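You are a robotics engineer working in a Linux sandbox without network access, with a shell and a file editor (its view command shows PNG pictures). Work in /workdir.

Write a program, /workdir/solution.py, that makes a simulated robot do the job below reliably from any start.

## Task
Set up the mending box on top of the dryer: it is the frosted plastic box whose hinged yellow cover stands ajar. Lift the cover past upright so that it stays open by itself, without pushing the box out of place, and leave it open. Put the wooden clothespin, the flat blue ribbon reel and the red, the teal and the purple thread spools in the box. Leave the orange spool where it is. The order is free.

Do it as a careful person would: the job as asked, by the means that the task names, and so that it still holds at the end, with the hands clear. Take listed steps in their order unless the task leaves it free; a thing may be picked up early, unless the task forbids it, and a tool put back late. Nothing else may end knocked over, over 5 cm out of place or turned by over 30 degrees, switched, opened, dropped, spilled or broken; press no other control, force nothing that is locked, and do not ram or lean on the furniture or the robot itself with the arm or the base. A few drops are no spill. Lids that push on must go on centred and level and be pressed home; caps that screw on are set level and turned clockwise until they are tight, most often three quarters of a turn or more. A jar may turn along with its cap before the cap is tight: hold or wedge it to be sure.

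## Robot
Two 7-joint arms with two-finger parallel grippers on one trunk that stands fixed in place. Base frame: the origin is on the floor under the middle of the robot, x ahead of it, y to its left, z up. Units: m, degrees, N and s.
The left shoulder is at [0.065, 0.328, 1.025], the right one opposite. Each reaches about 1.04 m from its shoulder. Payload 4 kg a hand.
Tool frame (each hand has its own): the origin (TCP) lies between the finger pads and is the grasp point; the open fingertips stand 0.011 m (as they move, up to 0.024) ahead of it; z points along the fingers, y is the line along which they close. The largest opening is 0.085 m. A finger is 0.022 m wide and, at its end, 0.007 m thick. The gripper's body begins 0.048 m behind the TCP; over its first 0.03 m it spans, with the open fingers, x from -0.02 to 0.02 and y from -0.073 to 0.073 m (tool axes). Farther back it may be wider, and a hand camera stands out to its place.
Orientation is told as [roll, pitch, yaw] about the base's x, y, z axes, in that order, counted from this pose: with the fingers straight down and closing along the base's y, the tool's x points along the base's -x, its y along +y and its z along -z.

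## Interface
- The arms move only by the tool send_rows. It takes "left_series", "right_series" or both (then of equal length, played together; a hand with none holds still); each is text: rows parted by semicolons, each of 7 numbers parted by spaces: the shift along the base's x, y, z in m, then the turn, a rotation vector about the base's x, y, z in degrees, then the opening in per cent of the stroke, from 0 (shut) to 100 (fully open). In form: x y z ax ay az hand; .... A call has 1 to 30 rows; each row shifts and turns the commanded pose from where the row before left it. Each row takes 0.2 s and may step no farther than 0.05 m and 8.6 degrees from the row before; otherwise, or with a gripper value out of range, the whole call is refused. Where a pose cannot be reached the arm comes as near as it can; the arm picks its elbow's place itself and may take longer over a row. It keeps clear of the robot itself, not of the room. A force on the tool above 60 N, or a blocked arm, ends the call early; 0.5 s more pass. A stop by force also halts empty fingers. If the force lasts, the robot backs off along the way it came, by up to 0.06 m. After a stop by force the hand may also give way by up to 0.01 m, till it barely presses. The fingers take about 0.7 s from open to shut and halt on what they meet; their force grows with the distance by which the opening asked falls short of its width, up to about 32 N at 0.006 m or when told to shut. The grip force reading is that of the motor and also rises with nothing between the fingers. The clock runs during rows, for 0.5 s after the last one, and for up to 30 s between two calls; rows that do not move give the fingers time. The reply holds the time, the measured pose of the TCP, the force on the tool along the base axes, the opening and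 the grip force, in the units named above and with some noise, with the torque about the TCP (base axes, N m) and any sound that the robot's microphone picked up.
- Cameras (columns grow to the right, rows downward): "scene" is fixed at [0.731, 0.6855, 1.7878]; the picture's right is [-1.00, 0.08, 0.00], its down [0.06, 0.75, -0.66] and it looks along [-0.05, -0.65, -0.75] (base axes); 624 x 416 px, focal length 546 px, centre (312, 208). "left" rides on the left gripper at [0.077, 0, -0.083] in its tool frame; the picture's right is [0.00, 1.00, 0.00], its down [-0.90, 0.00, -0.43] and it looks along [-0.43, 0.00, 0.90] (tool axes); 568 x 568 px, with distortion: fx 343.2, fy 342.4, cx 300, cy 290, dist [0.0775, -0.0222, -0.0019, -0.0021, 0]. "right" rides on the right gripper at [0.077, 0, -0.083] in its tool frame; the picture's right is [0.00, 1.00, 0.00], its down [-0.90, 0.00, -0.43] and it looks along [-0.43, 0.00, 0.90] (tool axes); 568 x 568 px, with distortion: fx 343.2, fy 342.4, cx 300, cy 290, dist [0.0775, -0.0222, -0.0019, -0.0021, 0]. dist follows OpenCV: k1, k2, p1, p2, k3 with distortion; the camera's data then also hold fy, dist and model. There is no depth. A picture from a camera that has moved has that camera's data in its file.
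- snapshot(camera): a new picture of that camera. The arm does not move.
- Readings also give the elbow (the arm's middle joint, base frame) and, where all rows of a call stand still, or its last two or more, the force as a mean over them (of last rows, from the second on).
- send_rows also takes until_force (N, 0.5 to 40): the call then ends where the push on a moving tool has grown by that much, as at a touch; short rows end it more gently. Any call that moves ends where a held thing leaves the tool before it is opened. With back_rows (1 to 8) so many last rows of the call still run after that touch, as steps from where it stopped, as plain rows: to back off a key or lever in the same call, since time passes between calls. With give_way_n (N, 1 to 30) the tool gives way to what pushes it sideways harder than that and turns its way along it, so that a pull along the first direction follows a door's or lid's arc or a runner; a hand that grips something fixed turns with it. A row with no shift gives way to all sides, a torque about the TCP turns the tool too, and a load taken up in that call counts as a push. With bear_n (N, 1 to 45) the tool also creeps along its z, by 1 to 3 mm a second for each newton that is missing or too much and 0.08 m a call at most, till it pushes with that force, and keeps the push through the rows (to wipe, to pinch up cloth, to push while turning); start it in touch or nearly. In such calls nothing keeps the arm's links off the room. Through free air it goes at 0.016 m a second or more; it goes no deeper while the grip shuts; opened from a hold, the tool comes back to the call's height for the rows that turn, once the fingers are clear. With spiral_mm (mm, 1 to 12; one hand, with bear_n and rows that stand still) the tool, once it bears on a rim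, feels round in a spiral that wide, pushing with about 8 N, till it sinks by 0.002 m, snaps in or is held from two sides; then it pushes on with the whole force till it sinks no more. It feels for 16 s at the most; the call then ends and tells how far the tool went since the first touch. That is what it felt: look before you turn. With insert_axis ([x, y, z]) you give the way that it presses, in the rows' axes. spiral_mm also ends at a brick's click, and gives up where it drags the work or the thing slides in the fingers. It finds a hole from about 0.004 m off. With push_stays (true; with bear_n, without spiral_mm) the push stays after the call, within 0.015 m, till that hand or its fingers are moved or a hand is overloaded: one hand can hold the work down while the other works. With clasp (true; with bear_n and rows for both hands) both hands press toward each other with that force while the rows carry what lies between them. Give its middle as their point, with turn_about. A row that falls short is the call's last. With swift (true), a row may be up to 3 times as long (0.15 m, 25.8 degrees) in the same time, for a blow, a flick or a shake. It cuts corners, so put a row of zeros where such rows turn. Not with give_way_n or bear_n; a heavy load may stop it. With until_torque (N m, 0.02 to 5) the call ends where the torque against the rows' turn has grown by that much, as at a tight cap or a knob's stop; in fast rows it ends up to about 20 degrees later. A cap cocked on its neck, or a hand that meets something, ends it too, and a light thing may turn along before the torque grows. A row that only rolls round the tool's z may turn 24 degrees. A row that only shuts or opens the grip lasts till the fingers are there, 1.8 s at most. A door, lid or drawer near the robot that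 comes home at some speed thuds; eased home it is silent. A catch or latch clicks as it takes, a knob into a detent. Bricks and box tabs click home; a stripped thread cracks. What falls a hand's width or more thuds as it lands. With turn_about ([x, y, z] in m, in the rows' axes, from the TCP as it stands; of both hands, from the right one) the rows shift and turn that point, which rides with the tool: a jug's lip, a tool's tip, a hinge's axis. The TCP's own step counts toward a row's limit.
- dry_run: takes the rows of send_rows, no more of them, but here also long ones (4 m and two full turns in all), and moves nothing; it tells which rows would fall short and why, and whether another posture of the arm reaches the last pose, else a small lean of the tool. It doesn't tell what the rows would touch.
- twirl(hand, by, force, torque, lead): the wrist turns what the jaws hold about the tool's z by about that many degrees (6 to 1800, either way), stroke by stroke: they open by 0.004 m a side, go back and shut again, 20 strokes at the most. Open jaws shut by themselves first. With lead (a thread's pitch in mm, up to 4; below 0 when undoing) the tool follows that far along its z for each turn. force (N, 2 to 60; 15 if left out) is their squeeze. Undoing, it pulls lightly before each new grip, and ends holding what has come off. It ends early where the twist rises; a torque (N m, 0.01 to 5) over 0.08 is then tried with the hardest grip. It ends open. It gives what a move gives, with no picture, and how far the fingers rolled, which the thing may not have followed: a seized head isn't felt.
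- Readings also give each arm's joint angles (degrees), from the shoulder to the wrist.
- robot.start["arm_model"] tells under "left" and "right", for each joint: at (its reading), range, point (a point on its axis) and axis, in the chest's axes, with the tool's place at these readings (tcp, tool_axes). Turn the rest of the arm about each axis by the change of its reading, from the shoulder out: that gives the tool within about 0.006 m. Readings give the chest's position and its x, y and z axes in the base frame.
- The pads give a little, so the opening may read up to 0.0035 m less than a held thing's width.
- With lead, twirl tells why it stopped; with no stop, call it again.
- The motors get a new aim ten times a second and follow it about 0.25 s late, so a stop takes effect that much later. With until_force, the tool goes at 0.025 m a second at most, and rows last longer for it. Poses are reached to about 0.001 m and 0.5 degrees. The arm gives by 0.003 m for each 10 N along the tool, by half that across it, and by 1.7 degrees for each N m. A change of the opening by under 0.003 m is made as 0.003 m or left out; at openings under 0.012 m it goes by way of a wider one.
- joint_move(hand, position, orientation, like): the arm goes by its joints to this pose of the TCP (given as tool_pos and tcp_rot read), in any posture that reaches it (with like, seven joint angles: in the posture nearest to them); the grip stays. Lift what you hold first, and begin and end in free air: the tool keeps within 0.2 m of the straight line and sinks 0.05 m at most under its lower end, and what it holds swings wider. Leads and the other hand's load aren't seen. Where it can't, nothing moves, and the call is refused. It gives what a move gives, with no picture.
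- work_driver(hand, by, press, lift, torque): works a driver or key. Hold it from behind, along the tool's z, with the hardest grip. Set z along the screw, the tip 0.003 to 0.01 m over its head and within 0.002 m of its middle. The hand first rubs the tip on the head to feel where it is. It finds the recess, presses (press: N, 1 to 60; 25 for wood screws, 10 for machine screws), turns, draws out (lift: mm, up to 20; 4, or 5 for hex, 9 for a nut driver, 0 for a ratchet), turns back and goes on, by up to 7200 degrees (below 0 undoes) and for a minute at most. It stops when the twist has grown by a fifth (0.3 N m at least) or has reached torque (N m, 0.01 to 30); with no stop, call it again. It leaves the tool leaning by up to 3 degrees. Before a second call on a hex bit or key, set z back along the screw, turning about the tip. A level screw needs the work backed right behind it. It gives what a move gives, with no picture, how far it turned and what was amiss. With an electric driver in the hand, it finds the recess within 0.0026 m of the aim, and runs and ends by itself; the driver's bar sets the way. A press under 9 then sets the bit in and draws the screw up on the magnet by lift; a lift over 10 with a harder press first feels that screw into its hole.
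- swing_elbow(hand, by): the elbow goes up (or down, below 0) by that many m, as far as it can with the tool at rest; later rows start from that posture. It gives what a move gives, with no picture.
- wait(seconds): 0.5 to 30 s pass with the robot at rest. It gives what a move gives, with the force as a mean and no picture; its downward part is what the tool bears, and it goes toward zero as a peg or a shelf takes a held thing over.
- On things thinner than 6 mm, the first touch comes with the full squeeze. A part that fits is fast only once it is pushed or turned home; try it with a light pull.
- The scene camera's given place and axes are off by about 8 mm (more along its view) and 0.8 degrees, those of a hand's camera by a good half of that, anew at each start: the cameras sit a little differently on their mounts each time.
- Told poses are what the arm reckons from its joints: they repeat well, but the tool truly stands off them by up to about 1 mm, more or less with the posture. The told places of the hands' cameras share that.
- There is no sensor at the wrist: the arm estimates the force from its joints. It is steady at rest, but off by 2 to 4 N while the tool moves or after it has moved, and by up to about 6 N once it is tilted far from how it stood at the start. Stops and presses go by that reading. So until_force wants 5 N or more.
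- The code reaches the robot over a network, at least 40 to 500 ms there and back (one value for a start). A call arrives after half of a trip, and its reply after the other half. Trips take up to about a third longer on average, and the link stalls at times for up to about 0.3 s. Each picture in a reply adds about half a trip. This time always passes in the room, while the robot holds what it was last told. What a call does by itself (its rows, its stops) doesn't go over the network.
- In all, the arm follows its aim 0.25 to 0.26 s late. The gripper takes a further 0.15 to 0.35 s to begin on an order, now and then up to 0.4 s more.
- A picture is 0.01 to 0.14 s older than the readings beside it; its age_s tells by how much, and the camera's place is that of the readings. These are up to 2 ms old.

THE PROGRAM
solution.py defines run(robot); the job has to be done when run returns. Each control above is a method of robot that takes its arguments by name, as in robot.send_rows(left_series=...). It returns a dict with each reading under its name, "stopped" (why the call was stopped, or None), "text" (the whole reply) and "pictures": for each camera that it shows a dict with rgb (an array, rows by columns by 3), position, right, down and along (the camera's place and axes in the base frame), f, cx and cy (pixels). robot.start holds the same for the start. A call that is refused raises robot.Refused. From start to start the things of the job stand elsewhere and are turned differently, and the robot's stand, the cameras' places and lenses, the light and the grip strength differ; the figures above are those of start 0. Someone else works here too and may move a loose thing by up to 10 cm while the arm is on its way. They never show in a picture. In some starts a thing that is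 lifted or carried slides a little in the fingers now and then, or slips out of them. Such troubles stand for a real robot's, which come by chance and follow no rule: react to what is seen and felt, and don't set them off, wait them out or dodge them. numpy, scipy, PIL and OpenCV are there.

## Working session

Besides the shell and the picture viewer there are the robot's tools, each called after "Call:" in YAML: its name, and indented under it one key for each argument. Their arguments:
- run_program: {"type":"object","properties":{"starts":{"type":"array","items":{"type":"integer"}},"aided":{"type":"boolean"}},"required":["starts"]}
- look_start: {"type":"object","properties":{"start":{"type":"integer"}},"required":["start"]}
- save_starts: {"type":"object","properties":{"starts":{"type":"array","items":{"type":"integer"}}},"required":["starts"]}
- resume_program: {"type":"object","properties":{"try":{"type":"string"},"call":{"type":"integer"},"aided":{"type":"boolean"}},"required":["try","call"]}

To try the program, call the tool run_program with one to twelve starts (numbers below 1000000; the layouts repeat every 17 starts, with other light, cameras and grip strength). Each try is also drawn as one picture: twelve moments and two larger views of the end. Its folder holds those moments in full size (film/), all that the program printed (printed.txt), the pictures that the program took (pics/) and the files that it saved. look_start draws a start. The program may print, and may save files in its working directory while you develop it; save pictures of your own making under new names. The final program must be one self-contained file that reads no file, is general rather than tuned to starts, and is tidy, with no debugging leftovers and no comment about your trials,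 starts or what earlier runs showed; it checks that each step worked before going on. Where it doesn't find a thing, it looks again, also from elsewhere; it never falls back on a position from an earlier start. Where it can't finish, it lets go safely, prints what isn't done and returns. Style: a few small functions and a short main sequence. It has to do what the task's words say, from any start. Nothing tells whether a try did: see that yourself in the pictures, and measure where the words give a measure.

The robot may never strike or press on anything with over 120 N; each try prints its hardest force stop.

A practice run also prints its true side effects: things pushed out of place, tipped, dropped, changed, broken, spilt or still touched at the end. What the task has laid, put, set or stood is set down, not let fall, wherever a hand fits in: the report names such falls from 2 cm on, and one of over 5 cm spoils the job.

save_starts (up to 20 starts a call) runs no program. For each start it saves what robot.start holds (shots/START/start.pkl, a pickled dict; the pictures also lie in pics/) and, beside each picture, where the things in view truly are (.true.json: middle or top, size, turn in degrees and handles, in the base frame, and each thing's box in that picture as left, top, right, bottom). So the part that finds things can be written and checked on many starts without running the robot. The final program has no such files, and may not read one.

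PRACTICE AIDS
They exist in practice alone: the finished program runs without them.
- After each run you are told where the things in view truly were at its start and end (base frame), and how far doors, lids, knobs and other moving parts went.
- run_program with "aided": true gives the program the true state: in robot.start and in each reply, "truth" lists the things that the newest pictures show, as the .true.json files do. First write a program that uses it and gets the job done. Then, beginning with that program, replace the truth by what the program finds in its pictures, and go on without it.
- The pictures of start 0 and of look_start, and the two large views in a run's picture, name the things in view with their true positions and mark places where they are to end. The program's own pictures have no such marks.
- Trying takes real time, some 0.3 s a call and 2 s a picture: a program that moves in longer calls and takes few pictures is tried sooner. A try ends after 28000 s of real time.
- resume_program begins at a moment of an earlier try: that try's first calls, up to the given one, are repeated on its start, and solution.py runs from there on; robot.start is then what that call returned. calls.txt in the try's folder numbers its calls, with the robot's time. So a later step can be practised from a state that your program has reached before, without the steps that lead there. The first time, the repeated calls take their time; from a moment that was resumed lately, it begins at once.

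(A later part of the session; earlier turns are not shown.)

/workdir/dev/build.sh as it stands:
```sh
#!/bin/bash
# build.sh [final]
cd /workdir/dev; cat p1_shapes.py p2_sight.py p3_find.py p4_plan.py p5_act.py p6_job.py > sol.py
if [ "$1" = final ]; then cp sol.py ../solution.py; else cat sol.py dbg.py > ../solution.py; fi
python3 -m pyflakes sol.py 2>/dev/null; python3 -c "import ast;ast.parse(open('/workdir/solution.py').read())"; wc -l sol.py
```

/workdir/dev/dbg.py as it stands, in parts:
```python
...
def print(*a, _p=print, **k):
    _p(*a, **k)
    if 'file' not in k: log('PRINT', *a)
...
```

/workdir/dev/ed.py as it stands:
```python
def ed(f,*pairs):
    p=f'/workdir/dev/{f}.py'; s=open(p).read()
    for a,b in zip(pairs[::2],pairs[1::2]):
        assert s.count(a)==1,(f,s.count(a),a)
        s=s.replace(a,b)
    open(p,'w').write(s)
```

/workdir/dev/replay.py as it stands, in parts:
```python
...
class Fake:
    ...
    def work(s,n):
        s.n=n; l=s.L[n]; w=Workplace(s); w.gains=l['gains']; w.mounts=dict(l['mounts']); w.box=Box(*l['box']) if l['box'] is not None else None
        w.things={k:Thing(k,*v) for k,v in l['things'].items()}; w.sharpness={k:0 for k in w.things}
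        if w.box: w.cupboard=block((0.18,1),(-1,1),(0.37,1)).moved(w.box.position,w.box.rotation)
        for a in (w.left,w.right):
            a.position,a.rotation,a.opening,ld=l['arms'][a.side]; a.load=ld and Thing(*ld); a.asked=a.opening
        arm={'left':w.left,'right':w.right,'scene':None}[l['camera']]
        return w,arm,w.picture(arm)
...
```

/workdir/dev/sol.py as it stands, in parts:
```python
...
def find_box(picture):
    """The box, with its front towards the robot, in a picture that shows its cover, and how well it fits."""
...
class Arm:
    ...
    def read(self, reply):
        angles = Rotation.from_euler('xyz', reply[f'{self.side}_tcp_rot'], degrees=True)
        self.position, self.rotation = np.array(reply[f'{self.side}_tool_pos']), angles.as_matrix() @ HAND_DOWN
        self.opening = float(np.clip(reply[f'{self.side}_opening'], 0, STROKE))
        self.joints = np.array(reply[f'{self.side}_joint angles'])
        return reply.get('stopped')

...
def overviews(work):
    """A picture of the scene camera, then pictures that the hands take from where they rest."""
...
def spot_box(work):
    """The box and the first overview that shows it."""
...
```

```bash
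cd /workdir; grep -E "DRILL|survey" runs/015_*/log.txt | cut -c1-200; grep -v " at " runs/015_start4/log.txt | cut -c1-190 | sed -n 5,200p
```

```text
runs/015_start1/log.txt:  5  18.0 DRILL skip scene
runs/015_start1/log.txt: 31  60.1 survey lid 28/29 box[  9.1 -10.2   0.1] tea(7 -8 0) rib(-9 1 0) pur(10 -6 0) red(-3 1 0) clo(-3 1 0) unk: {'scene': array([0., 0., 0., 0., 0., 0.]), 'right': array([0
runs/015_start1/log.txt: 52 120.6 DRILL drop ribbon reel [ 721.2  258.3 1091.2]
runs/015_start1/log.txt: 94 225.9 DRILL drop red spool [ 546.7  303.  1118.9]
runs/015_start1/log.txt:123 304.0 DRILL drop teal spool [ 555.8  579.7 1171.9]
runs/015_start14/log.txt: 31  66.9 survey lid 29/29 box[-0.4  1.5 -0.2] red(0 0 0) tea(0 2 0) pur(2 5 0) rib(-3 8 0) ora(1 2 0) clo(1 -1 0) unk: {'scene': array([ 0. ,  1.5, -8.8, -1.3, -2.1, -0.3]), 
runs/015_start14/log.txt: 55 168.2 DRILL drop teal spool [ 735.9  212.  1139.4]
runs/015_start14/log.txt: 83 259.1 DRILL drop ribbon reel [ 866.9 -146.6 1091. ]
runs/015_start14/log.txt:128 376.0 DRILL drop red spool [ 602.1 -119.  1118.2]
runs/015_start3/log.txt: 31  65.8 survey lid 29/29 box[ 0.6 -0.7  0.1] ora(-0 -1 0) rib(-1 1 0) pur(2 1 0) clo(-2 -1 0) red(0 -1 0) tea(-0 -1 0) unk: {'scene': array([-1.1,  0.7,  1.6, -3.4, -2.4, -0.
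runs/015_start3/log.txt: 54 138.5 DRILL drop ribbon reel [ 934.  -265.5 1090.7]
runs/015_start3/log.txt:118 286.9 DRILL drop red spool [ 720.1   48.8 1118.8]
runs/015_start3/log.txt:151 380.3 DRILL drop teal spool [ 849.5   71.9 1174.8]
runs/015_start4/log.txt:  5  23.5 DRILL skip scene
runs/015_start4/log.txt: 34  80.3 survey lid 29/29 box[-1.1  1.9 -0.3] ora(2 0 0) red(-2 1 0) tea(2 0 0) pur(2 4 0) rib(-2 5 0) clo(-3 2 0) unk: {'scene': array([0., 0., 0., 0., 0., 0.]), 'right': arr
runs/015_start4/log.txt: 54 162.1 DRILL drop ribbon reel [ 747.3 -175.9 1094.8]
runs/015_start4/log.txt:106 318.1 DRILL drop red spool [ 763.5 -239.8 1109.5]
runs/015_start4/log.txt:156 492.3 DRILL drop teal spool [ 668.1  -84.8 1142.8]
runs/015_start5/log.txt:  5  22.9 DRILL skip scene
runs/015_start5/log.txt: 34  73.9 survey lid 29/29 box[-0.6  0.4 -0.2] red(-1 -0 0) tea(0 -0 0) pur(1 1 0) rib(-4 4 0) clo(-1 -0 0) ora(1 -0 0) unk: {'scene': array([0., 0., 0., 0., 0., 0.]), 'right':
runs/015_start5/log.txt: 56 157.6 DRILL drop ribbon reel [ 777.4 -221.7 1091.2]
runs/015_start5/log.txt:114 315.1 DRILL drop red spool [ 783.3 -186.3 1119.8]
runs/015_start5/log.txt:162 464.1 DRILL drop teal spool [ 733.5  194.2 1142.1]
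runs/015_start7/log.txt: 31  65.0 survey lid 29/29 box[-0.5 -0.7 -0.3] ora(1 0 0) tea(1 2 0) rib(-8 6 0) pur(-0 0 0) clo(-1 -3 0) red(-3 -2 0) unk: {'scene': array([ 1.8,  1.8, -2.4, -3.5, 10.3,  3.6]
runs/015_start7/log.txt: 54 155.5 DRILL drop ribbon reel [ 985.4 -181.8 1088.8]
runs/015_start7/log.txt:110 306.1 DRILL drop red spool [ 723.4  -92.8 1120.5]
runs/015_start7/log.txt:143 408.7 DRILL drop teal spool [ 872.1   79.4 1160.3]
 34  80.3 survey lid 29/29 box[-1.1  1.9 -0.3] ora(2 0 0) red(-2 1 0) tea(2 0 0) pur(2 4 0) rib(-2 5 0) clo(-3 2 0) unk: {'scene': array([0., 0., 0., 0., 0., 0.]), 'right': array([-2. ,  5. 
 35 111.3   unwind l [  0 -13   5  88  -1  75   5]
 38 117.8 look l lid 29/29 box[-1.1  1.9 -0.3] ora(2 0 0) red(-2 1 0) tea(-0 1 0) pur(2 4 0) rib(-2 5 0) clo(-3 2 0) unk:
 46 139.5 cover lid 118/118 box[ 0.6  0.4 -0. ] ora(2 0 0) red(-2 1 0) tea(-0 1 0) pur(2 4 0) rib(-2 5 0) clo(-3 2 0) unk:
 46 139.5 cover lid 118/118 box[ 0.6  0.4 -0. ] ora(2 0 0) red(-2 1 0) tea(-0 1 0) pur(2 4 0) rib(-2 5 0) clo(-3 2 0) unk:
 46 139.5 PICK ribbon reel left open 0.085 want 40 cost 0.06 ('gap 24.0', array([-43.4,  39.7,  -0.5,  18.9,   7.5,  -1.3,   8. ]))
 49 145.5 look l lid 118/118 box[ 0.6  0.4 -0. ] ora(2 0 0) red(0 1 0) tea(-0 1 0) pur(2 4 0) rib(-0 2 0) clo(-3 2 0) unk:
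 51 152.9   shut 69.1
 53 155.3 look l lid 118/118 box[ 0.6  0.4 -0. ] ora(2 0 0) red(0 1 0) tea(-0 1 0) pur(2 4 0) clo(-3 2 0) rib*(-0 2 -0) unk:rib
 53 155.3 SET ribbon reel plan_into_box cost 1.32 gap 3.8 [ 13.3   5.4 -43.6  37.1   6.8  18.7  12.3]
 54 162.1 DRILL drop ribbon reel [ 747.3 -175.9 1094.8]
 57 170.1 PRINT Trouble: the ribbon reel slipped out of the fingers
 58 176.8   unwind l [ 50 -19  34  88  18  78 -12]
 60 180.1 look s lid 118/118 box[ 0.6  0.4 -0. ] red(-30 23 0) tea(-33 18 0) pur(-30 15 0) clo(-29 15 0) rib(-32 25 0) unk:
 60 180.1 cover lid 118/118 box[ 0.6  0.4 -0. ] red(-30 23 0) tea(-33 18 0) pur(-30 15 0) clo(-29 15 0) rib(-32 25 0) unk:
 60 180.1 PICK ribbon reel left open 0.085 want 40 cost 0.06 ('gap 24.0', array([-34.4,  39.4,   0.2,  24.2,   6.3,  -2. ,   8.1]))
 63 190.2 look l lid 118/118 box[ 0.6  0.4 -0. ] red(0 0 0) tea(-33 18 0) pur(-30 15 0) clo(-29 15 0) rib(-0 1 0) unk:
 63 190.2 PRINT Trouble: something is no longer where it was
 64 196.9   unwind l [  0 -13   5  87  -1  75   6]
 66 197.9 look s lid 118/118 box[ 0.6  0.4 -0. ] red(-30 25 0) tea(-33 18 0) pur(-30 15 0) clo(-29 15 0) rib(-33 25 0) unk:
 66 197.9 cover lid 118/118 box[ 0.6  0.4 -0. ] red(-30 25 0) tea(-33 18 0) pur(-30 15 0) clo(-29 15 0) rib(-33 25 0) unk:
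 66 197.9 PICK ribbon reel left open 0.085 want 40 cost 0.06 ('gap 24.0', array([-34.5,  39.9,   0.5,  20.5,   7.9,  -2.8,   7.9]))
 69 206.9 look l lid 118/118 box[ 0.6  0.4 -0. ] red(0 -0 0) tea(-33 18 0) pur(-30 15 0) clo(-29 15 0) rib(-0 1 0) unk:
 69 206.9 PRINT Trouble: something is no longer where it was
 70 213.4   unwind l [  0 -13   5  88  -1  75   5]
 72 214.4 look s lid 118/118 box[ 0.6  0.4 -0. ] red(-31 24 0) tea(-33 18 0) pur(-30 15 0) clo(-29 15 0) rib(-33 25 0) unk:
 72 214.4 cover lid 118/118 box[ 0.6  0.4 -0. ] red(-31 24 0) tea(-33 18 0) pur(-30 15 0) clo(-29 15 0) rib(-33 25 0) unk:
 72 214.4 PICK ribbon reel left open 0.085 want 40 cost 0.06 ('gap 24.0', array([-41.1,  39.5,   0.7,  22.2,   7.4,  -3. ,   7.9]))
 75 223.7 look l lid 118/118 box[ 0.6  0.4 -0. ] ora(-39 21 0) red(0 0 0) tea(-33 18 0) pur(-30 15 0) clo(-29 15 0) rib(-0 1 0) unk:
 77 232.5   shut 69.1
 79 234.7 look l lid 118/118 box[ 0.6  0.4 -0. ] ora(-39 21 0) red(0 1 0) tea(-33 18 0) pur(-30 15 0) clo(-29 15 0) rib*(-1 2 -3) unk:rib
 79 234.7 SET ribbon reel plan_into_box cost 1.11 gap 3.6 [ 13.1   4.4 -42.7  37.4   5.5   3.5  10.7]
 81 243.3 look l lid 118/118 box[ 0.6  0.4 -0. ] oraL(-7 -11 -7) red(0 1 0) tea(-33 18 0) pur(-30 15 0) clo(-29 15 0) rib*(-0 2 1) unk:rib
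 86 255.7 look l lid 118/118 box[ 0.6  0.4 -0. ] ora(1 0 0) red(0 1 0) tea(-33 18 0) pur(-30 15 0) clo(-29 15 0) rib(0 1 0) unk:
 86 255.7 cover lid 118/118 box[ 0.6  0.4 -0. ] ora(1 0 0) red(0 1 0) tea(-33 18 0) pur(-30 15 0) clo(-29 15 0) rib(0 1 0) unk:
 86 255.7 PICK clothespin left open 0.031 want 40 cost 0.47 ('gap 24.0', array([-120.1,   39.5,    0. ,   20.5,   -0.3,   -5.3,    5.7]))
 89 262.8 look l lid 118/118 box[ 0.6  0.4 -0. ] red(0 1 0) tea(-33 18 0) pur(-30 15 0) clo(-8 -11 0) rib(0 1 0) unk:
 91 271.4   shut 9.4
 93 273.6 look l lid 118/118 box[ 0.6  0.4 -0. ] red(0 1 0) tea(-33 18 0) pur(-30 15 0) rib(0 1 0) clo*(-5 -13 -2) unk:clo
 93 273.6 SET clothespin plan_into_box cost 0.25 gap 4.2 [ 16.9 -16.2 -38.8  38.7  -4.2  14.8   0.4]
 95 286.1 look l lid 118/118 box[ 0.6  0.4 -0. ] ora(1 0 0) red(0 1 0) tea(0 1 0) pur(-30 15 0) rib(0 1 0) clo*(11 -7 -0) unk:clo
100 299.9 look l lid 118/118 box[ 0.6  0.4 -0. ] ora(1 0 0) red(0 1 0) tea(1 1 0) pur(-30 15 0) rib(-0 1 0) clo(11 -7 0) unk:
100 299.9 cover lid 118/118 box[ 0.6  0.4 -0. ] ora(1 0 0) red(0 1 0) tea(1 1 0) pur(-30 15 0) rib(-0 1 0) clo(11 -7 0) unk:
100 299.9 PICK red spool left open 0.052 want 40 cost 0.71 ('gap 24.0', array([-38.3,  49.2,   0.3,  27.7,  14.7,   3.4,   7.8]))
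103 308.2 look l lid 118/118 box[ 0.6  0.4 -0. ] ora(1 0 0) red(1 1 0) tea(1 1 0) pur(-30 15 0) rib(-0 1 0) clo(11 -7 0) unk:
105 315.6   shut 29.9
106 318.1 DRILL drop red spool [ 763.5 -239.8 1109.5]
109 322.0 PRINT Trouble: the red spool slipped out of the fingers
110 328.8   unwind l [ 21 -15  19  88   5  75  -1]
112 330.8 look s lid 118/118 box[ 0.6  0.4 -0. ] tea(-32 18 0) pur(-30 15 0) rib(-0 1 0) unk:red
115 337.5 look r lid 118/118 box[ 0.6  0.4 -0. ] tea(-32 18 0) pur(-30 15 0) rib(-0 1 0) clo(11 -7 0) redL(-2 1 1) unk:
115 337.5 cover lid 118/118 box[ 0.6  0.4 -0. ] tea(-32 18 0) pur(-30 15 0) rib(-0 1 0) clo(11 -7 0) redL(-2 1 1) unk:
115 337.5 PICK red spool right open 0.052 want None cost 0.45 ('gap 13.0', array([ 61.4,  20.8, -10.7,  25.3,   1.8,  -4.3,   6.8]))
118 350.1 look r lid 118/118 box[ 0.6  0.4 -0. ] tea(-32 18 0) pur(-30 15 0) rib(-0 1 0) redL(-0 2 1) unk:
120 357.8   shut 28.4
122 360.0 look r lid 118/118 box[ 0.6  0.4 -0. ] tea(-32 18 0) pur(-30 15 0) rib(-0 1 0) red*L(-0 2 -0) unk:red
122 360.0 SET red spool plan_onto_top cost 0.07 gap 30.0 [ -76.2 -145.1  -28.    20.4   -0.3    2.6    0. ]
124 367.9 look r lid 118/118 box[ 0.6  0.4 -0. ] ora(-39 21 0) tea(-32 18 0) pur(-30 15 0) rib(-2 -2 0) clo(-0 -0 0) red*L(0 0 0) unk:red
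129 380.6 look r lid 118/118 box[ 0.6  0.4 -0. ] ora(-39 21 0) tea(-32 18 0) pur(-30 15 0) rib(-3 -1 0) clo(-0 -0 0) redL(-0 0 1) unk:
129 380.6 cover lid 118/118 box[ 0.6  0.4 -0. ] ora(-39 21 0) tea(-32 18 0) pur(-30 15 0) rib(-3 -1 0) clo(-0 -0 0) redL(-0 0 1) unk:
129 380.6 PICK red spool left open 0.052 want 40 cost 0.06 ('gap 24.0', array([-25.2,  39.1,  -0.3,  20.1,   1.5,  -2.2,   8. ]))
130 387.6   unwind r [ 19 -14  17  88   4  75  -1]
134 395.6 look l lid 118/118 box[ 0.6  0.4 -0. ] ora(-39 21 0) tea(-32 18 0) pur(-30 15 0) rib(-2 -1 0) clo(1 -0 0) redL(-0 2 1) unk:
136 402.7   shut 27.7
138 404.9 look l lid 118/118 box[ 0.6  0.4 -0. ] ora(-39 21 0) tea(-32 18 0) pur(-30 15 0) rib(-2 -1 0) clo(2 1 0) red*L(-1 1 1) unk:red
138 404.9 SET red spool plan_into_box cost 1.20 gap 4.9 [ 22.3  22.1 -27.5  39.3  -1.4   7.5   5. ]
140 422.4 look l lid 118/118 box[ 0.6  0.4 -0. ] ora(1 1 0) tea(-32 18 0) pur(-30 15 0) rib(-2 -1 0) clo(2 1 0) red*L(-1 1 1) unk:red
145 435.4 look l lid 118/118 box[ 0.6  0.4 -0. ] ora(1 0 0) tea(-32 18 0) pur(-30 15 0) rib(-0 1 0) clo(-1 1 0) redL(0 1 1) unk:
145 435.4 cover lid 118/118 box[ 0.6  0.4 -0. ] ora(1 0 0) tea(-32 18 0) pur(-30 15 0) rib(-0 1 0) clo(-1 1 0) redL(0 1 1) unk:
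145 435.4 PICK teal spool left open 0.052 want 40 cost 2.15 ('gap 4.9', array([-84.4,  39.1,  31.5,  17.1,  13.1,   6.1,   4.9]))
148 453.9 look l lid 118/118 box[ 0.6  0.4 -0. ] ora(1 1 0) tea(1 2 0) pur(-30 15 0) rib(-0 -0 0) clo(0 0 0) redL(0 3 1) unk:
148 453.9 PRINT Trouble: something is no longer where it was
148 453.9 cover lid 118/118 box[ 0.6  0.4 -0. ] ora(1 1 0) tea(1 2 0) pur(-30 15 0) rib(-0 -0 0) clo(0 0 0) redL(0 3 1) unk:
148 453.9 PICK teal spool left open 0.038 want None cost 0.61 ('gap 5.5', array([-60.6,  82.7,  -0.6,  33.5,  19.8,  -3.9,   6.9]))
151 475.1 look l lid 118/118 box[ 0.6  0.4 -0. ] ora(1 0 0) tea(0 2 0) pur(-30 15 0) rib(-0 -0 0) clo(0 0 0) redL(0 3 1) unk:
153 482.7   shut 29.9
155 485.1 look l lid 118/118 box[ 0.6  0.4 -0. ] ora(1 0 0) pur(-30 15 0) rib(-0 -0 0) clo(0 0 0) redL(0 3 1) tea*(0 2 -0) unk:tea
155 485.1 SET teal spool plan_onto_top cost 0.00 gap 30.0 [ -52.7 -201.8  -25.8   82.3    0.5    0.7    0. ]
156 492.3 DRILL drop teal spool [ 668.1  -84.8 1142.8]
159 496.3 PRINT Trouble: the teal spool slipped out of the fingers
160 501.9   unwind l [ -79   35 -136   86 -130  -96  137]
162 514.7 look s lid 118/118 box[ 0.6  0.4 -0. ] pur(-30 15 0) rib(-0 -0 0) clo(0 0 0) redL(0 3 1) unk:tea
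163 514.7 look s lid 118/118 box[ 0.6  0.4 -0. ] pur(-30 15 0) rib(-0 -0 0) clo(0 0 0) redL(0 3 1) unk:tea
166 523.1 look r lid 118/118 box[ 0.6  0.4 -0. ] pur(-30 15 0) rib(-0 -0 0) clo(0 0 0) redL(1 -1 1) teaL(-1 1 1) unk:
166 523.1 cover lid 118/118 box[ 0.6  0.4 -0. ] pur(-30 15 0) rib(-0 -0 0) clo(0 0 0) redL(1 -1 1) teaL(-1 1 1) unk:
166 523.1 PICK teal spool left open 0.052 want 40 cost 0.12 ('gap 24.0', array([-86.6,  39.7,  -0.6,  22.7,   0.2,  -2.2,   8. ]))
167 528.8   unwind r [ -1 -13   5  87  -2  75   6]
171 537.8 look l lid 118/118 box[ 0.6  0.4 -0. ] ora(-39 21 0) pur(-30 15 0) rib(-0 -0 0) clo(0 0 0) redL(1 -1 1) teaL(-0 1 1) unk:
173 545.5   shut 27.7
175 547.7 look l lid 118/118 box[ 0.6  0.4 -0. ] ora(-39 21 0) pur(-30 15 0) rib(-0 -0 0) clo(0 0 0) redL(1 -1 1) tea*L(0 1 1) unk:tea
175 547.7 SET teal spool plan_into_box cost 4.07 gap 3.3 [-10.   -0.6 -42.1  33.6  10.2  24.9  22.3]
177 566.5 look l lid 118/118 box[ 0.6  0.4 -0. ] oraL(-7 -9 -7) pur(-30 15 0) rib(-0 -0 0) clo(2 0 0) redL(-1 1 1) tea*L(0 1 2) unk:tea
182 579.7 look l lid 118/118 box[ 0.6  0.4 -0. ] oraL(-7 -9 -7) pur(-30 15 0) rib(-0 -0 0) clo(-5 -0 -1) redL(-1 1 1) teaL(-39 -1 1) unk:
182 579.7 cover lid 118/118 box[ 0.6  0.4 -0. ] oraL(-7 -9 -7) pur(-30 15 0) rib(-0 -0 0) clo(-5 -0 -1) redL(-1 1 1) teaL(-39 -1 1) unk:
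182 579.7 PICK purple spool left open 0.052 want 40 cost 0.06 ('gap 24.0', array([-6.3, 39.5, -0. , 23.3, 19.8, -2.8,  7.9]))
185 585.3 look l lid 118/118 box[ 0.6  0.4 -0. ] oraL(-7 -9 -7) pur(0 1 0) rib(-0 -0 0) clo(-5 -0 -1) redL(-1 1 1) teaL(-39 -1 1) unk:
187 594.1   shut 28.1
189 596.3 look l lid 118/118 box[ 0.6  0.4 -0. ] oraL(-7 -9 -7) rib(-0 -0 0) clo(-5 -0 -1) redL(-1 1 1) teaL(-39 -1 1) pur*(-0 1 -0) unk:pur
189 596.3 SET purple spool plan_into_box cost 2.54 gap 3.3 [-13.4 -38.3 -36.8  33.5  -1.7   7.2  20.6]
191 612.5 look l lid 118/118 box[ 0.6  0.4 -0. ] oraL(-7 -11 -7) rib(-0 -0 0) clo(-5 -0 -1) redL(-1 1 1) teaL(-39 -1 1) pur*(0 1 0) unk:pur
196 626.6 look l lid 118/118 box[ 0.6  0.4 -0. ] oraL(-8 -11 -7) rib(-0 2 0) clo(-5 -0 -1) redL(-1 1 1) tea(4 3 16) pur(-4 -4 -4) unk:
199 630.8 look l lid 118/118 box[ 0.6  0.4 -0. ] oraL(-9 -11 -7) rib(-0 2 0) clo(-5 -0 -1) redL(-0 2 1) tea(6 4 -4) pur(-4 -4 -4) unk:
200 637.1   unwind l [ 17 -14  16  87   4  76   0]
202 639.0 look s lid 118/118 box[ 0.6  0.4 -0. ] rib(-0 2 0) clo(-5 -0 -1) redL(-0 2 1) tea(6 4 -4) pur(-4 -4 -4) unk:
202 639.0 PRINT Done.
202 639.0 real 1508 cpu 187
```

View /workdir/runs/015_start4/film.png

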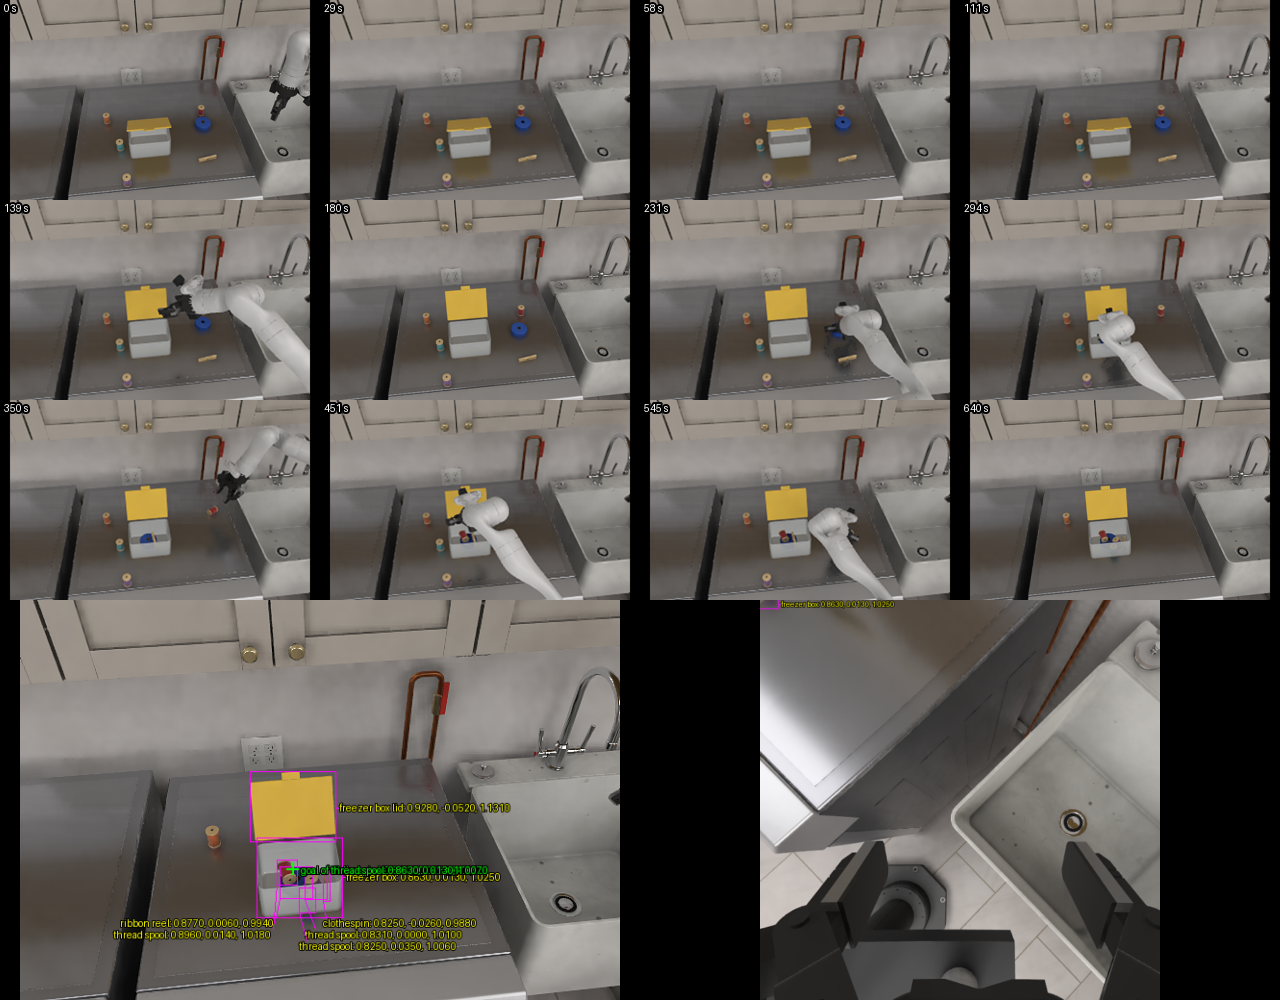

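```bash
cd /workdir; grep -E "survey" runs/01[0-4]*/log.txt | sed -E 's/runs\///; s/\/log.txt//' | cut -c1-75; grep -A3 -E "survey" runs/015_start1/log.txt | cut -c1-420; sed -n 1,16p runs/015_start1/log.txt | cut -c1-160; cat dev/replay.py
```

```text
011_start0: 31  71.0 survey lid 29/29 box[-0.6  0.7 -0.2] ora(1 0 0) red(-2
011_start1: 17  35.4 survey lid 29/29 box[-2.5  0.4  0.1] ora(-2 2 0) red(-
011_start10: 31  60.8 survey lid 28/29 box[-0.7 -0.9  0. ] ora(0 -2 0) red(
011_start14: 31  59.1 survey lid 29/29 box[-0.4  1.2 -0.3] red(0 0 0) tea(-
011_start5: 31  63.7 survey lid 29/29 box[-0.6 -0.1 -0. ] ora(-1 1 0) red(-
011_start6: 31  69.7 survey lid 29/29 box[ 0.5 -0.  -0.3] ora(4 -1 0) tea(1
011_start7: 31  58.5 survey lid 29/29 box[-0.  -0.6 -0.1] ora(1 0 0) tea(2 
012_start13: 31  69.1 survey lid 29/29 box[-0.2  0.9 -0.2] red(-1 -2 0) tea
012_start19: 31  69.7 survey lid 29/29 box[-1.3  0.6  0.1] ora(-1 2 0) red(
012_start21: 31  66.7 survey lid 29/29 box[-0.5  1.3 -0.2] ora(2 1 0) red(3
012_start25: 31  75.4 survey lid 29/29 box[-1.6 -0.1 -0. ] ora(-2 -1 0) red
012_start6: 31  76.0 survey lid 29/29 box[ 0.3 -0.1 -0.3] ora(1 -1 0) tea(1
012_start9: 31  66.2 survey lid 29/29 box[-1.3  2.   0. ] ora(-1 3 0) red(-
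013_start103: 17  37.2 survey lid 29/29 box[-1.9  0.   0. ] ora(-1 1 0) red
013_start11: 31  67.2 survey lid 29/29 box[-0.7  0.7 -0.1] ora(1 -1 0) red(
013_start12: 63 128.2 survey lid 29/29 box[-0.  -0.1 -0.2] red(3 -1 0) rib(
013_start15: 37  89.2 survey lid 29/29 box[-0.5  0.3 -0.1] red(1 1 0) tea(2
013_start16: 31  64.9 survey lid 29/29 box[0.  0.5 0. ] ora(1 1 0) red(2 -1
013_start208: 31  80.6 survey lid 29/29 box[-0.1  1.1 -0.2] ora(2 1 0) red(
013_start37: 31  62.2 survey lid 29/29 box[-0.6 -0.4  0.1] ora(-0 0 0) red(
013_start6: 31  75.1 survey lid 29/29 box[ 0.3  0.1 -0.4] ora(2 -1 0) tea(2
014_start1000: 31  62.7 survey lid 29/29 box[-1.1 -0.6 -0. ] ora(1 -0 0) re
014_start1002: 37  83.3 survey lid 29/29 box[ 0.2 -0.7 -0.3] tea(2 -0 0) ri
014_start1004: 23  50.5 survey lid 29/29 box[-1.   0.1 -0.2] tea(-0 1 0) pu
014_start1007: 31  64.2 survey lid 29/29 box[-0.9  0.6  0.3] ora(1 2 0) red
014_start1009: 31  69.1 survey lid 29/29 box[-0.8  0.5 -0. ] ora(1 1 0) tea
014_start1010: 31  75.7 survey lid 29/29 box[-0.3  0.2  0.1] ora(-0 1 0) re
014_start1012: 31  68.8 survey lid 29/29 box[ 0.3 -0.4 -0.1] ora(2 0 0) red
014_start1014: 31  73.8 survey lid 29/29 box[-1.   1.4 -0. ] ora(1 2 0) red
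014_start1016: 31  70.0 survey lid 29/29 box[ 0.2  1.9 -0.3] ora(1 3 0) red
014_start12: 31  67.2 survey lid 29/29 box[ 0.4 -0.4 -0.1] ora(1 -1 0) red(
 31  60.1 survey lid 28/29 box[  9.1 -10.2   0.1] tea(7 -8 0) rib(-9 1 0) pur(10 -6 0) red(-3 1 0) clo(-3 1 0) unk: {'scene': array([0., 0., 0., 0., 0., 0.]), 'right': array([0., 0., 0., 0., 0., 0.]), 'left': array([ 5.6, -1.8,  5.9,  2.3,  6.7,  4.9])}
 35  65.7 look l lid 28/29 box[  9.1 -10.2   0.1] ora(-1 -1 0) tea(7 -8 0) rib(-9 1 0) pur(-1 0 0) red(-3 1 0) clo(-3 -2 0) unk:
 38  84.4   unwind l [ 25 -15  21  88   7  76  -2]
 44  95.2 cover lid 121/122 box[-0.7  0.2 -0.1] ora(-1 -1 0) tea(7 -8 0) rib(-9 1 0) pur(-1 0 0) red(-3 1 0) clo(-3 -2 0) unk:
  1   1.3   unwind l [ -88    7  -20   60    3  112 -110]
  3   9.7   unwind r [-59  21 -97  64  24 116 153]
  5  18.0 DRILL skip scene
 24  52.1   unwind l [ 36 -17  28  88  11  76  -7]
 26  54.8 look s lid 28/29 box[  9.1 -10.2   0.1] tea(7 -8 0) rib(9 -10 0) pur(10 -6 0) red(9 -13 0) unk:clo
 27  54.8 look s lid 28/29 box[  9.1 -10.2   0.1] tea(7 -8 0) rib(9 -10 0) pur(10 -6 0) red(9 -13 0) unk:clo
 31  60.1 look l lid 28/29 box[  9.1 -10.2   0.1] tea(7 -8 0) rib(-9 1 0) pur(10 -6 0) red(-3 1 0) clo(-3 1 0) unk:
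 31  60.1 survey lid 28/29 box[  9.1 -10.2   0.1] tea(7 -8 0) rib(-9 1 0) pur(10 -6 0) red(-3 1 0) clo(-3 1 0) unk: {'scene': array([0., 0., 0., 0., 0., 0.]), '
 35  65.7 look l lid 28/29 box[  9.1 -10.2   0.1] ora(-1 -1 0) tea(7 -8 0) rib(-9 1 0) pur(-1 0 0) red(-3 1 0) clo(-3 -2 0) unk:
 38  84.4   unwind l [ 25 -15  21  88   7  76  -2]
 44  95.2 cover lid 121/122 box[-0.7  0.2 -0.1] ora(-1 -1 0) tea(7 -8 0) rib(-9 1 0) pur(-1 0 0) red(-3 1 0) clo(-3 -2 0) unk:
 44  95.2 cover lid 121/122 box[-0.7  0.2 -0.1] ora(-1 -1 0) tea(7 -8 0) rib(-9 1 0) pur(-1 0 0) red(-3 1 0) clo(-3 -2 0) unk:
 44  95.2 PICK ribbon reel left open 0.085 want None cost 0.12 ('gap 19.1', array([-5.8, 60. ,  0.1, 48.8,  7.8, -2. ,  7.8]))
 47 105.5 look l lid 121/122 box[-0.7  0.2 -0.1] tea(7 -8 0) rib(-3 1 0) pur(-1 0 0) red(-3 1 0) clo(-3 -2 0) unk:
 48 111.7   at l [ 0.1 -0.1 -0.2] 0.6deg F [ 2.5 -1.1  1.1] q [ -22   45  -47   97  128   30 -109]
 49 113.6   shut 60.9
"""replay.py RUN n1 n2 ... : overlay of beliefs (before the look) + colour maps"""
import sys,pickle,glob,time
exec(''.join(open(f'/workdir/dev/{f}.py').read() for f in ('p1_shapes','p2_sight','p3_find','p4_plan','p5_act','p6_job')))
np.set_printoptions(precision=1,suppress=True,linewidth=190)
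class Fake:
    Refused=KeyError
    def __init__(s,run):
        s.dir=glob.glob(f'/workdir/runs/{run}*')[0]; s.L={l['n']:l for l in pickle.load(open(s.dir+'/looks.pkl','rb'))}
        s.files=sorted(f for f in glob.glob(s.dir+'/pics/*.png') if '/000_' not in f); s.files=dict(zip(sorted(s.L),s.files))
        s.start=pickle.load(open('/workdir/shots/0/start.pkl','rb'))
    def data(s,n): return dict(s.L[n]['data'],rgb=cv2.imread(s.files[n])[...,::-1].copy())
    def snapshot(s,camera):
        c=[k for k in s.L if s.L[k]['camera']==camera]; n=s.n if s.n in c else min(c,key=lambda k:abs(k-s.n-.5))
        return {'pictures':{camera:s.data(n)}}
    def work(s,n):
        s.n=n; l=s.L[n]; w=Workplace(s); w.gains=l['gains']; w.mounts=dict(l['mounts']); w.box=Box(*l['box']) if l['box'] is not None else None
        w.things={k:Thing(k,*v) for k,v in l['things'].items()}; w.sharpness={k:0 for k in w.things}
        if w.box: w.cupboard=block((0.18,1),(-1,1),(0.37,1)).moved(w.box.position,w.box.rotation)
        for a in (w.left,w.right):
            a.position,a.rotation,a.opening,ld=l['arms'][a.side]; a.load=ld and Thing(*ld); a.asked=a.opening
        arm={'left':w.left,'right':w.right,'scene':None}[l['camera']]
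        return w,arm,w.picture(arm)
def draw(w,arm,P,maps=True):
    im=np.clip(P.rgb,0,255).astype('uint8').copy(); M=P.maps
    v=np.clip(M['wood'][...,None]*[255,255,255]+M['red'][...,None]*[255,0,0]+M['orange'][...,None]*[255,128,0]+M['teal'][...,None]*[0,200,200]+M['purple'][...,None]*[200,0,255]+M['blue'][...,None]*[0,0,255]+M['yellow'][...,None]*[100,100,0],0,255).astype('uint8')
    for I in (im,v):
        for h in w.box.solids+[t.hull for t in w.others()+w.left.carried()+w.right.carried()]:
            if ((h.corners()-P.eye)@P.axes[:,2]).min()>.01: cv2.polylines(I,[P.polygon(h.corners()).astype('int32')],True,(0,255,0),1)
    for u in cover_outline(P): cv2.circle(im,tuple(u.astype(int)),1,(255,0,0),-1)
    out=[cv2.resize(I,(480,480*I.shape[0]//I.shape[1]),interpolation=cv2.INTER_AREA) for I in ((im,v) if maps else (im,))]
    return np.vstack([np.pad(o,((0,480-len(o)),(0,0),(0,0))) for o in out])
if __name__=='__main__':
    F=Fake(sys.argv[1]); ims=[]; maps='-' not in sys.argv
    for n in [int(a) for a in sys.argv[2:] if a!='-']:
        n=max(k for k in F.L if k<=n and (F.L[k]['camera']!='scene' or k==n)); im=draw(*F.work(n),maps); cv2.putText(im,str(n),(15,35),0,.8,(255,255,255),2); ims.append(im)
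    while len(ims)>4 and len(ims)%4: ims.append(ims[0]*0)
    cv2.imwrite('/workdir/dev/m0.png',np.vstack([np.hstack(ims[i:i+4]) for i in range(0,len(ims),4)])[...,::-1])
```

```bash
cd /workdir/dev; python3 - <<'EOF'
from ed import ed
ed('p6_job',
"""    \"\"\"The box and the first overview that shows it.\"\"\"
    for picture in overviews(work):
        box, share = find_box(picture)
        if share > 0.6:
            return box, picture
""",
"""    for box, share in map(find_box, overviews(work)):
        if share > 0.6:
            return box
""",
"""    work.box, *pictures = spot_box(work)
""",
"""    work.box, pictures = spot_box(work), [work.picture()]
""")
EOF
./build.sh; awk 'length>118 {print FILENAME":"FNR": "length}' p[1-6]*.py; python3 -m pyflakes --version; python3 - <<'EOF'
import ast,re,collections
src=open('/workdir/dev/sol.py').read(); t=ast.parse(src)
names=[n.name for n in ast.walk(t) if isinstance(n,(ast.FunctionDef,ast.ClassDef))]
names+=[x.id for n in t.body if isinstance(n,ast.Assign) for x in ast.walk(n.targets[0]) if isinstance(x,ast.Name)]
names+=[a.asname or a.name for n in t.body if isinstance(n,(ast.Import,ast.ImportFrom)) for a in n.names]
names+=[n.attr for n in ast.walk(t) if isinstance(n,ast.Attribute) and isinstance(n.ctx,ast.Store)]
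print([n for n in set(names) if len(re.findall(r'\b'+n+r'\b',src))<2])
print(sorted(((n.end_lineno-n.lineno+1,n.name) for n in ast.walk(t) if isinstance(n,ast.FunctionDef)),reverse=True)[:12])
EOF
grep -n "\.gap\b" sol.py; grep -h -E "SET .*into_box" ../runs/01[1-4]*/log.txt | sed -E 's/.*SET (.*) plan_into_box cost ([0-9.]+) gap ([-0-9.]+) \[(.*)\]/\1 \2 \3 \4/' | awk '{print $NF, $1, $(NF-8), $(NF-7)}' | sort -rn | head -20
```

```text
1340 sol.py
p2_sight.py:171: 120
p3_find.py:9: 119
p6_job.py:177: 120
['run']
[(35, 'plan_into_box'), (33, 'plan_grasp'), (28, 'plan_setting'), (28, 'fit_box'), (23, 'pick'), (21, 'track'), (21, 'survey'), (21, 'stow'), (21, 'slide_box'), (21, 'plan_route'), (21, 'make_room'), (20, 'settle')]
614:        self.cost, self.gap = costs[0], gaps[0]
21.1 purple 2.83 3.4
20.9 teal 2.91 2.8
19.7 purple 2.34 3.4
19.6 purple 2.57 3.4
18. purple 2.44 3.7
15.4 purple 1.50 3.9
13.3 ribbon 1.53 4.1
13. ribbon 1.28 3.7
12.8 ribbon 1.36 3.1
12.3 ribbon 1.18 3.7
9.1 ribbon 0.86 4.1
8.7 teal 1.92 4.5
8. purple 1.62 4.7
7.7 ribbon 0.83 3.9
7.1 red 0.64 3.7
7.1 purple 0.82 4.5
7. ribbon 0.55 4.5
6.7 ribbon 0.56 4.3
6.1 purple 1.29 4.4
6. ribbon 0.50 4.5
python3.13: No module named pyflakes
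```

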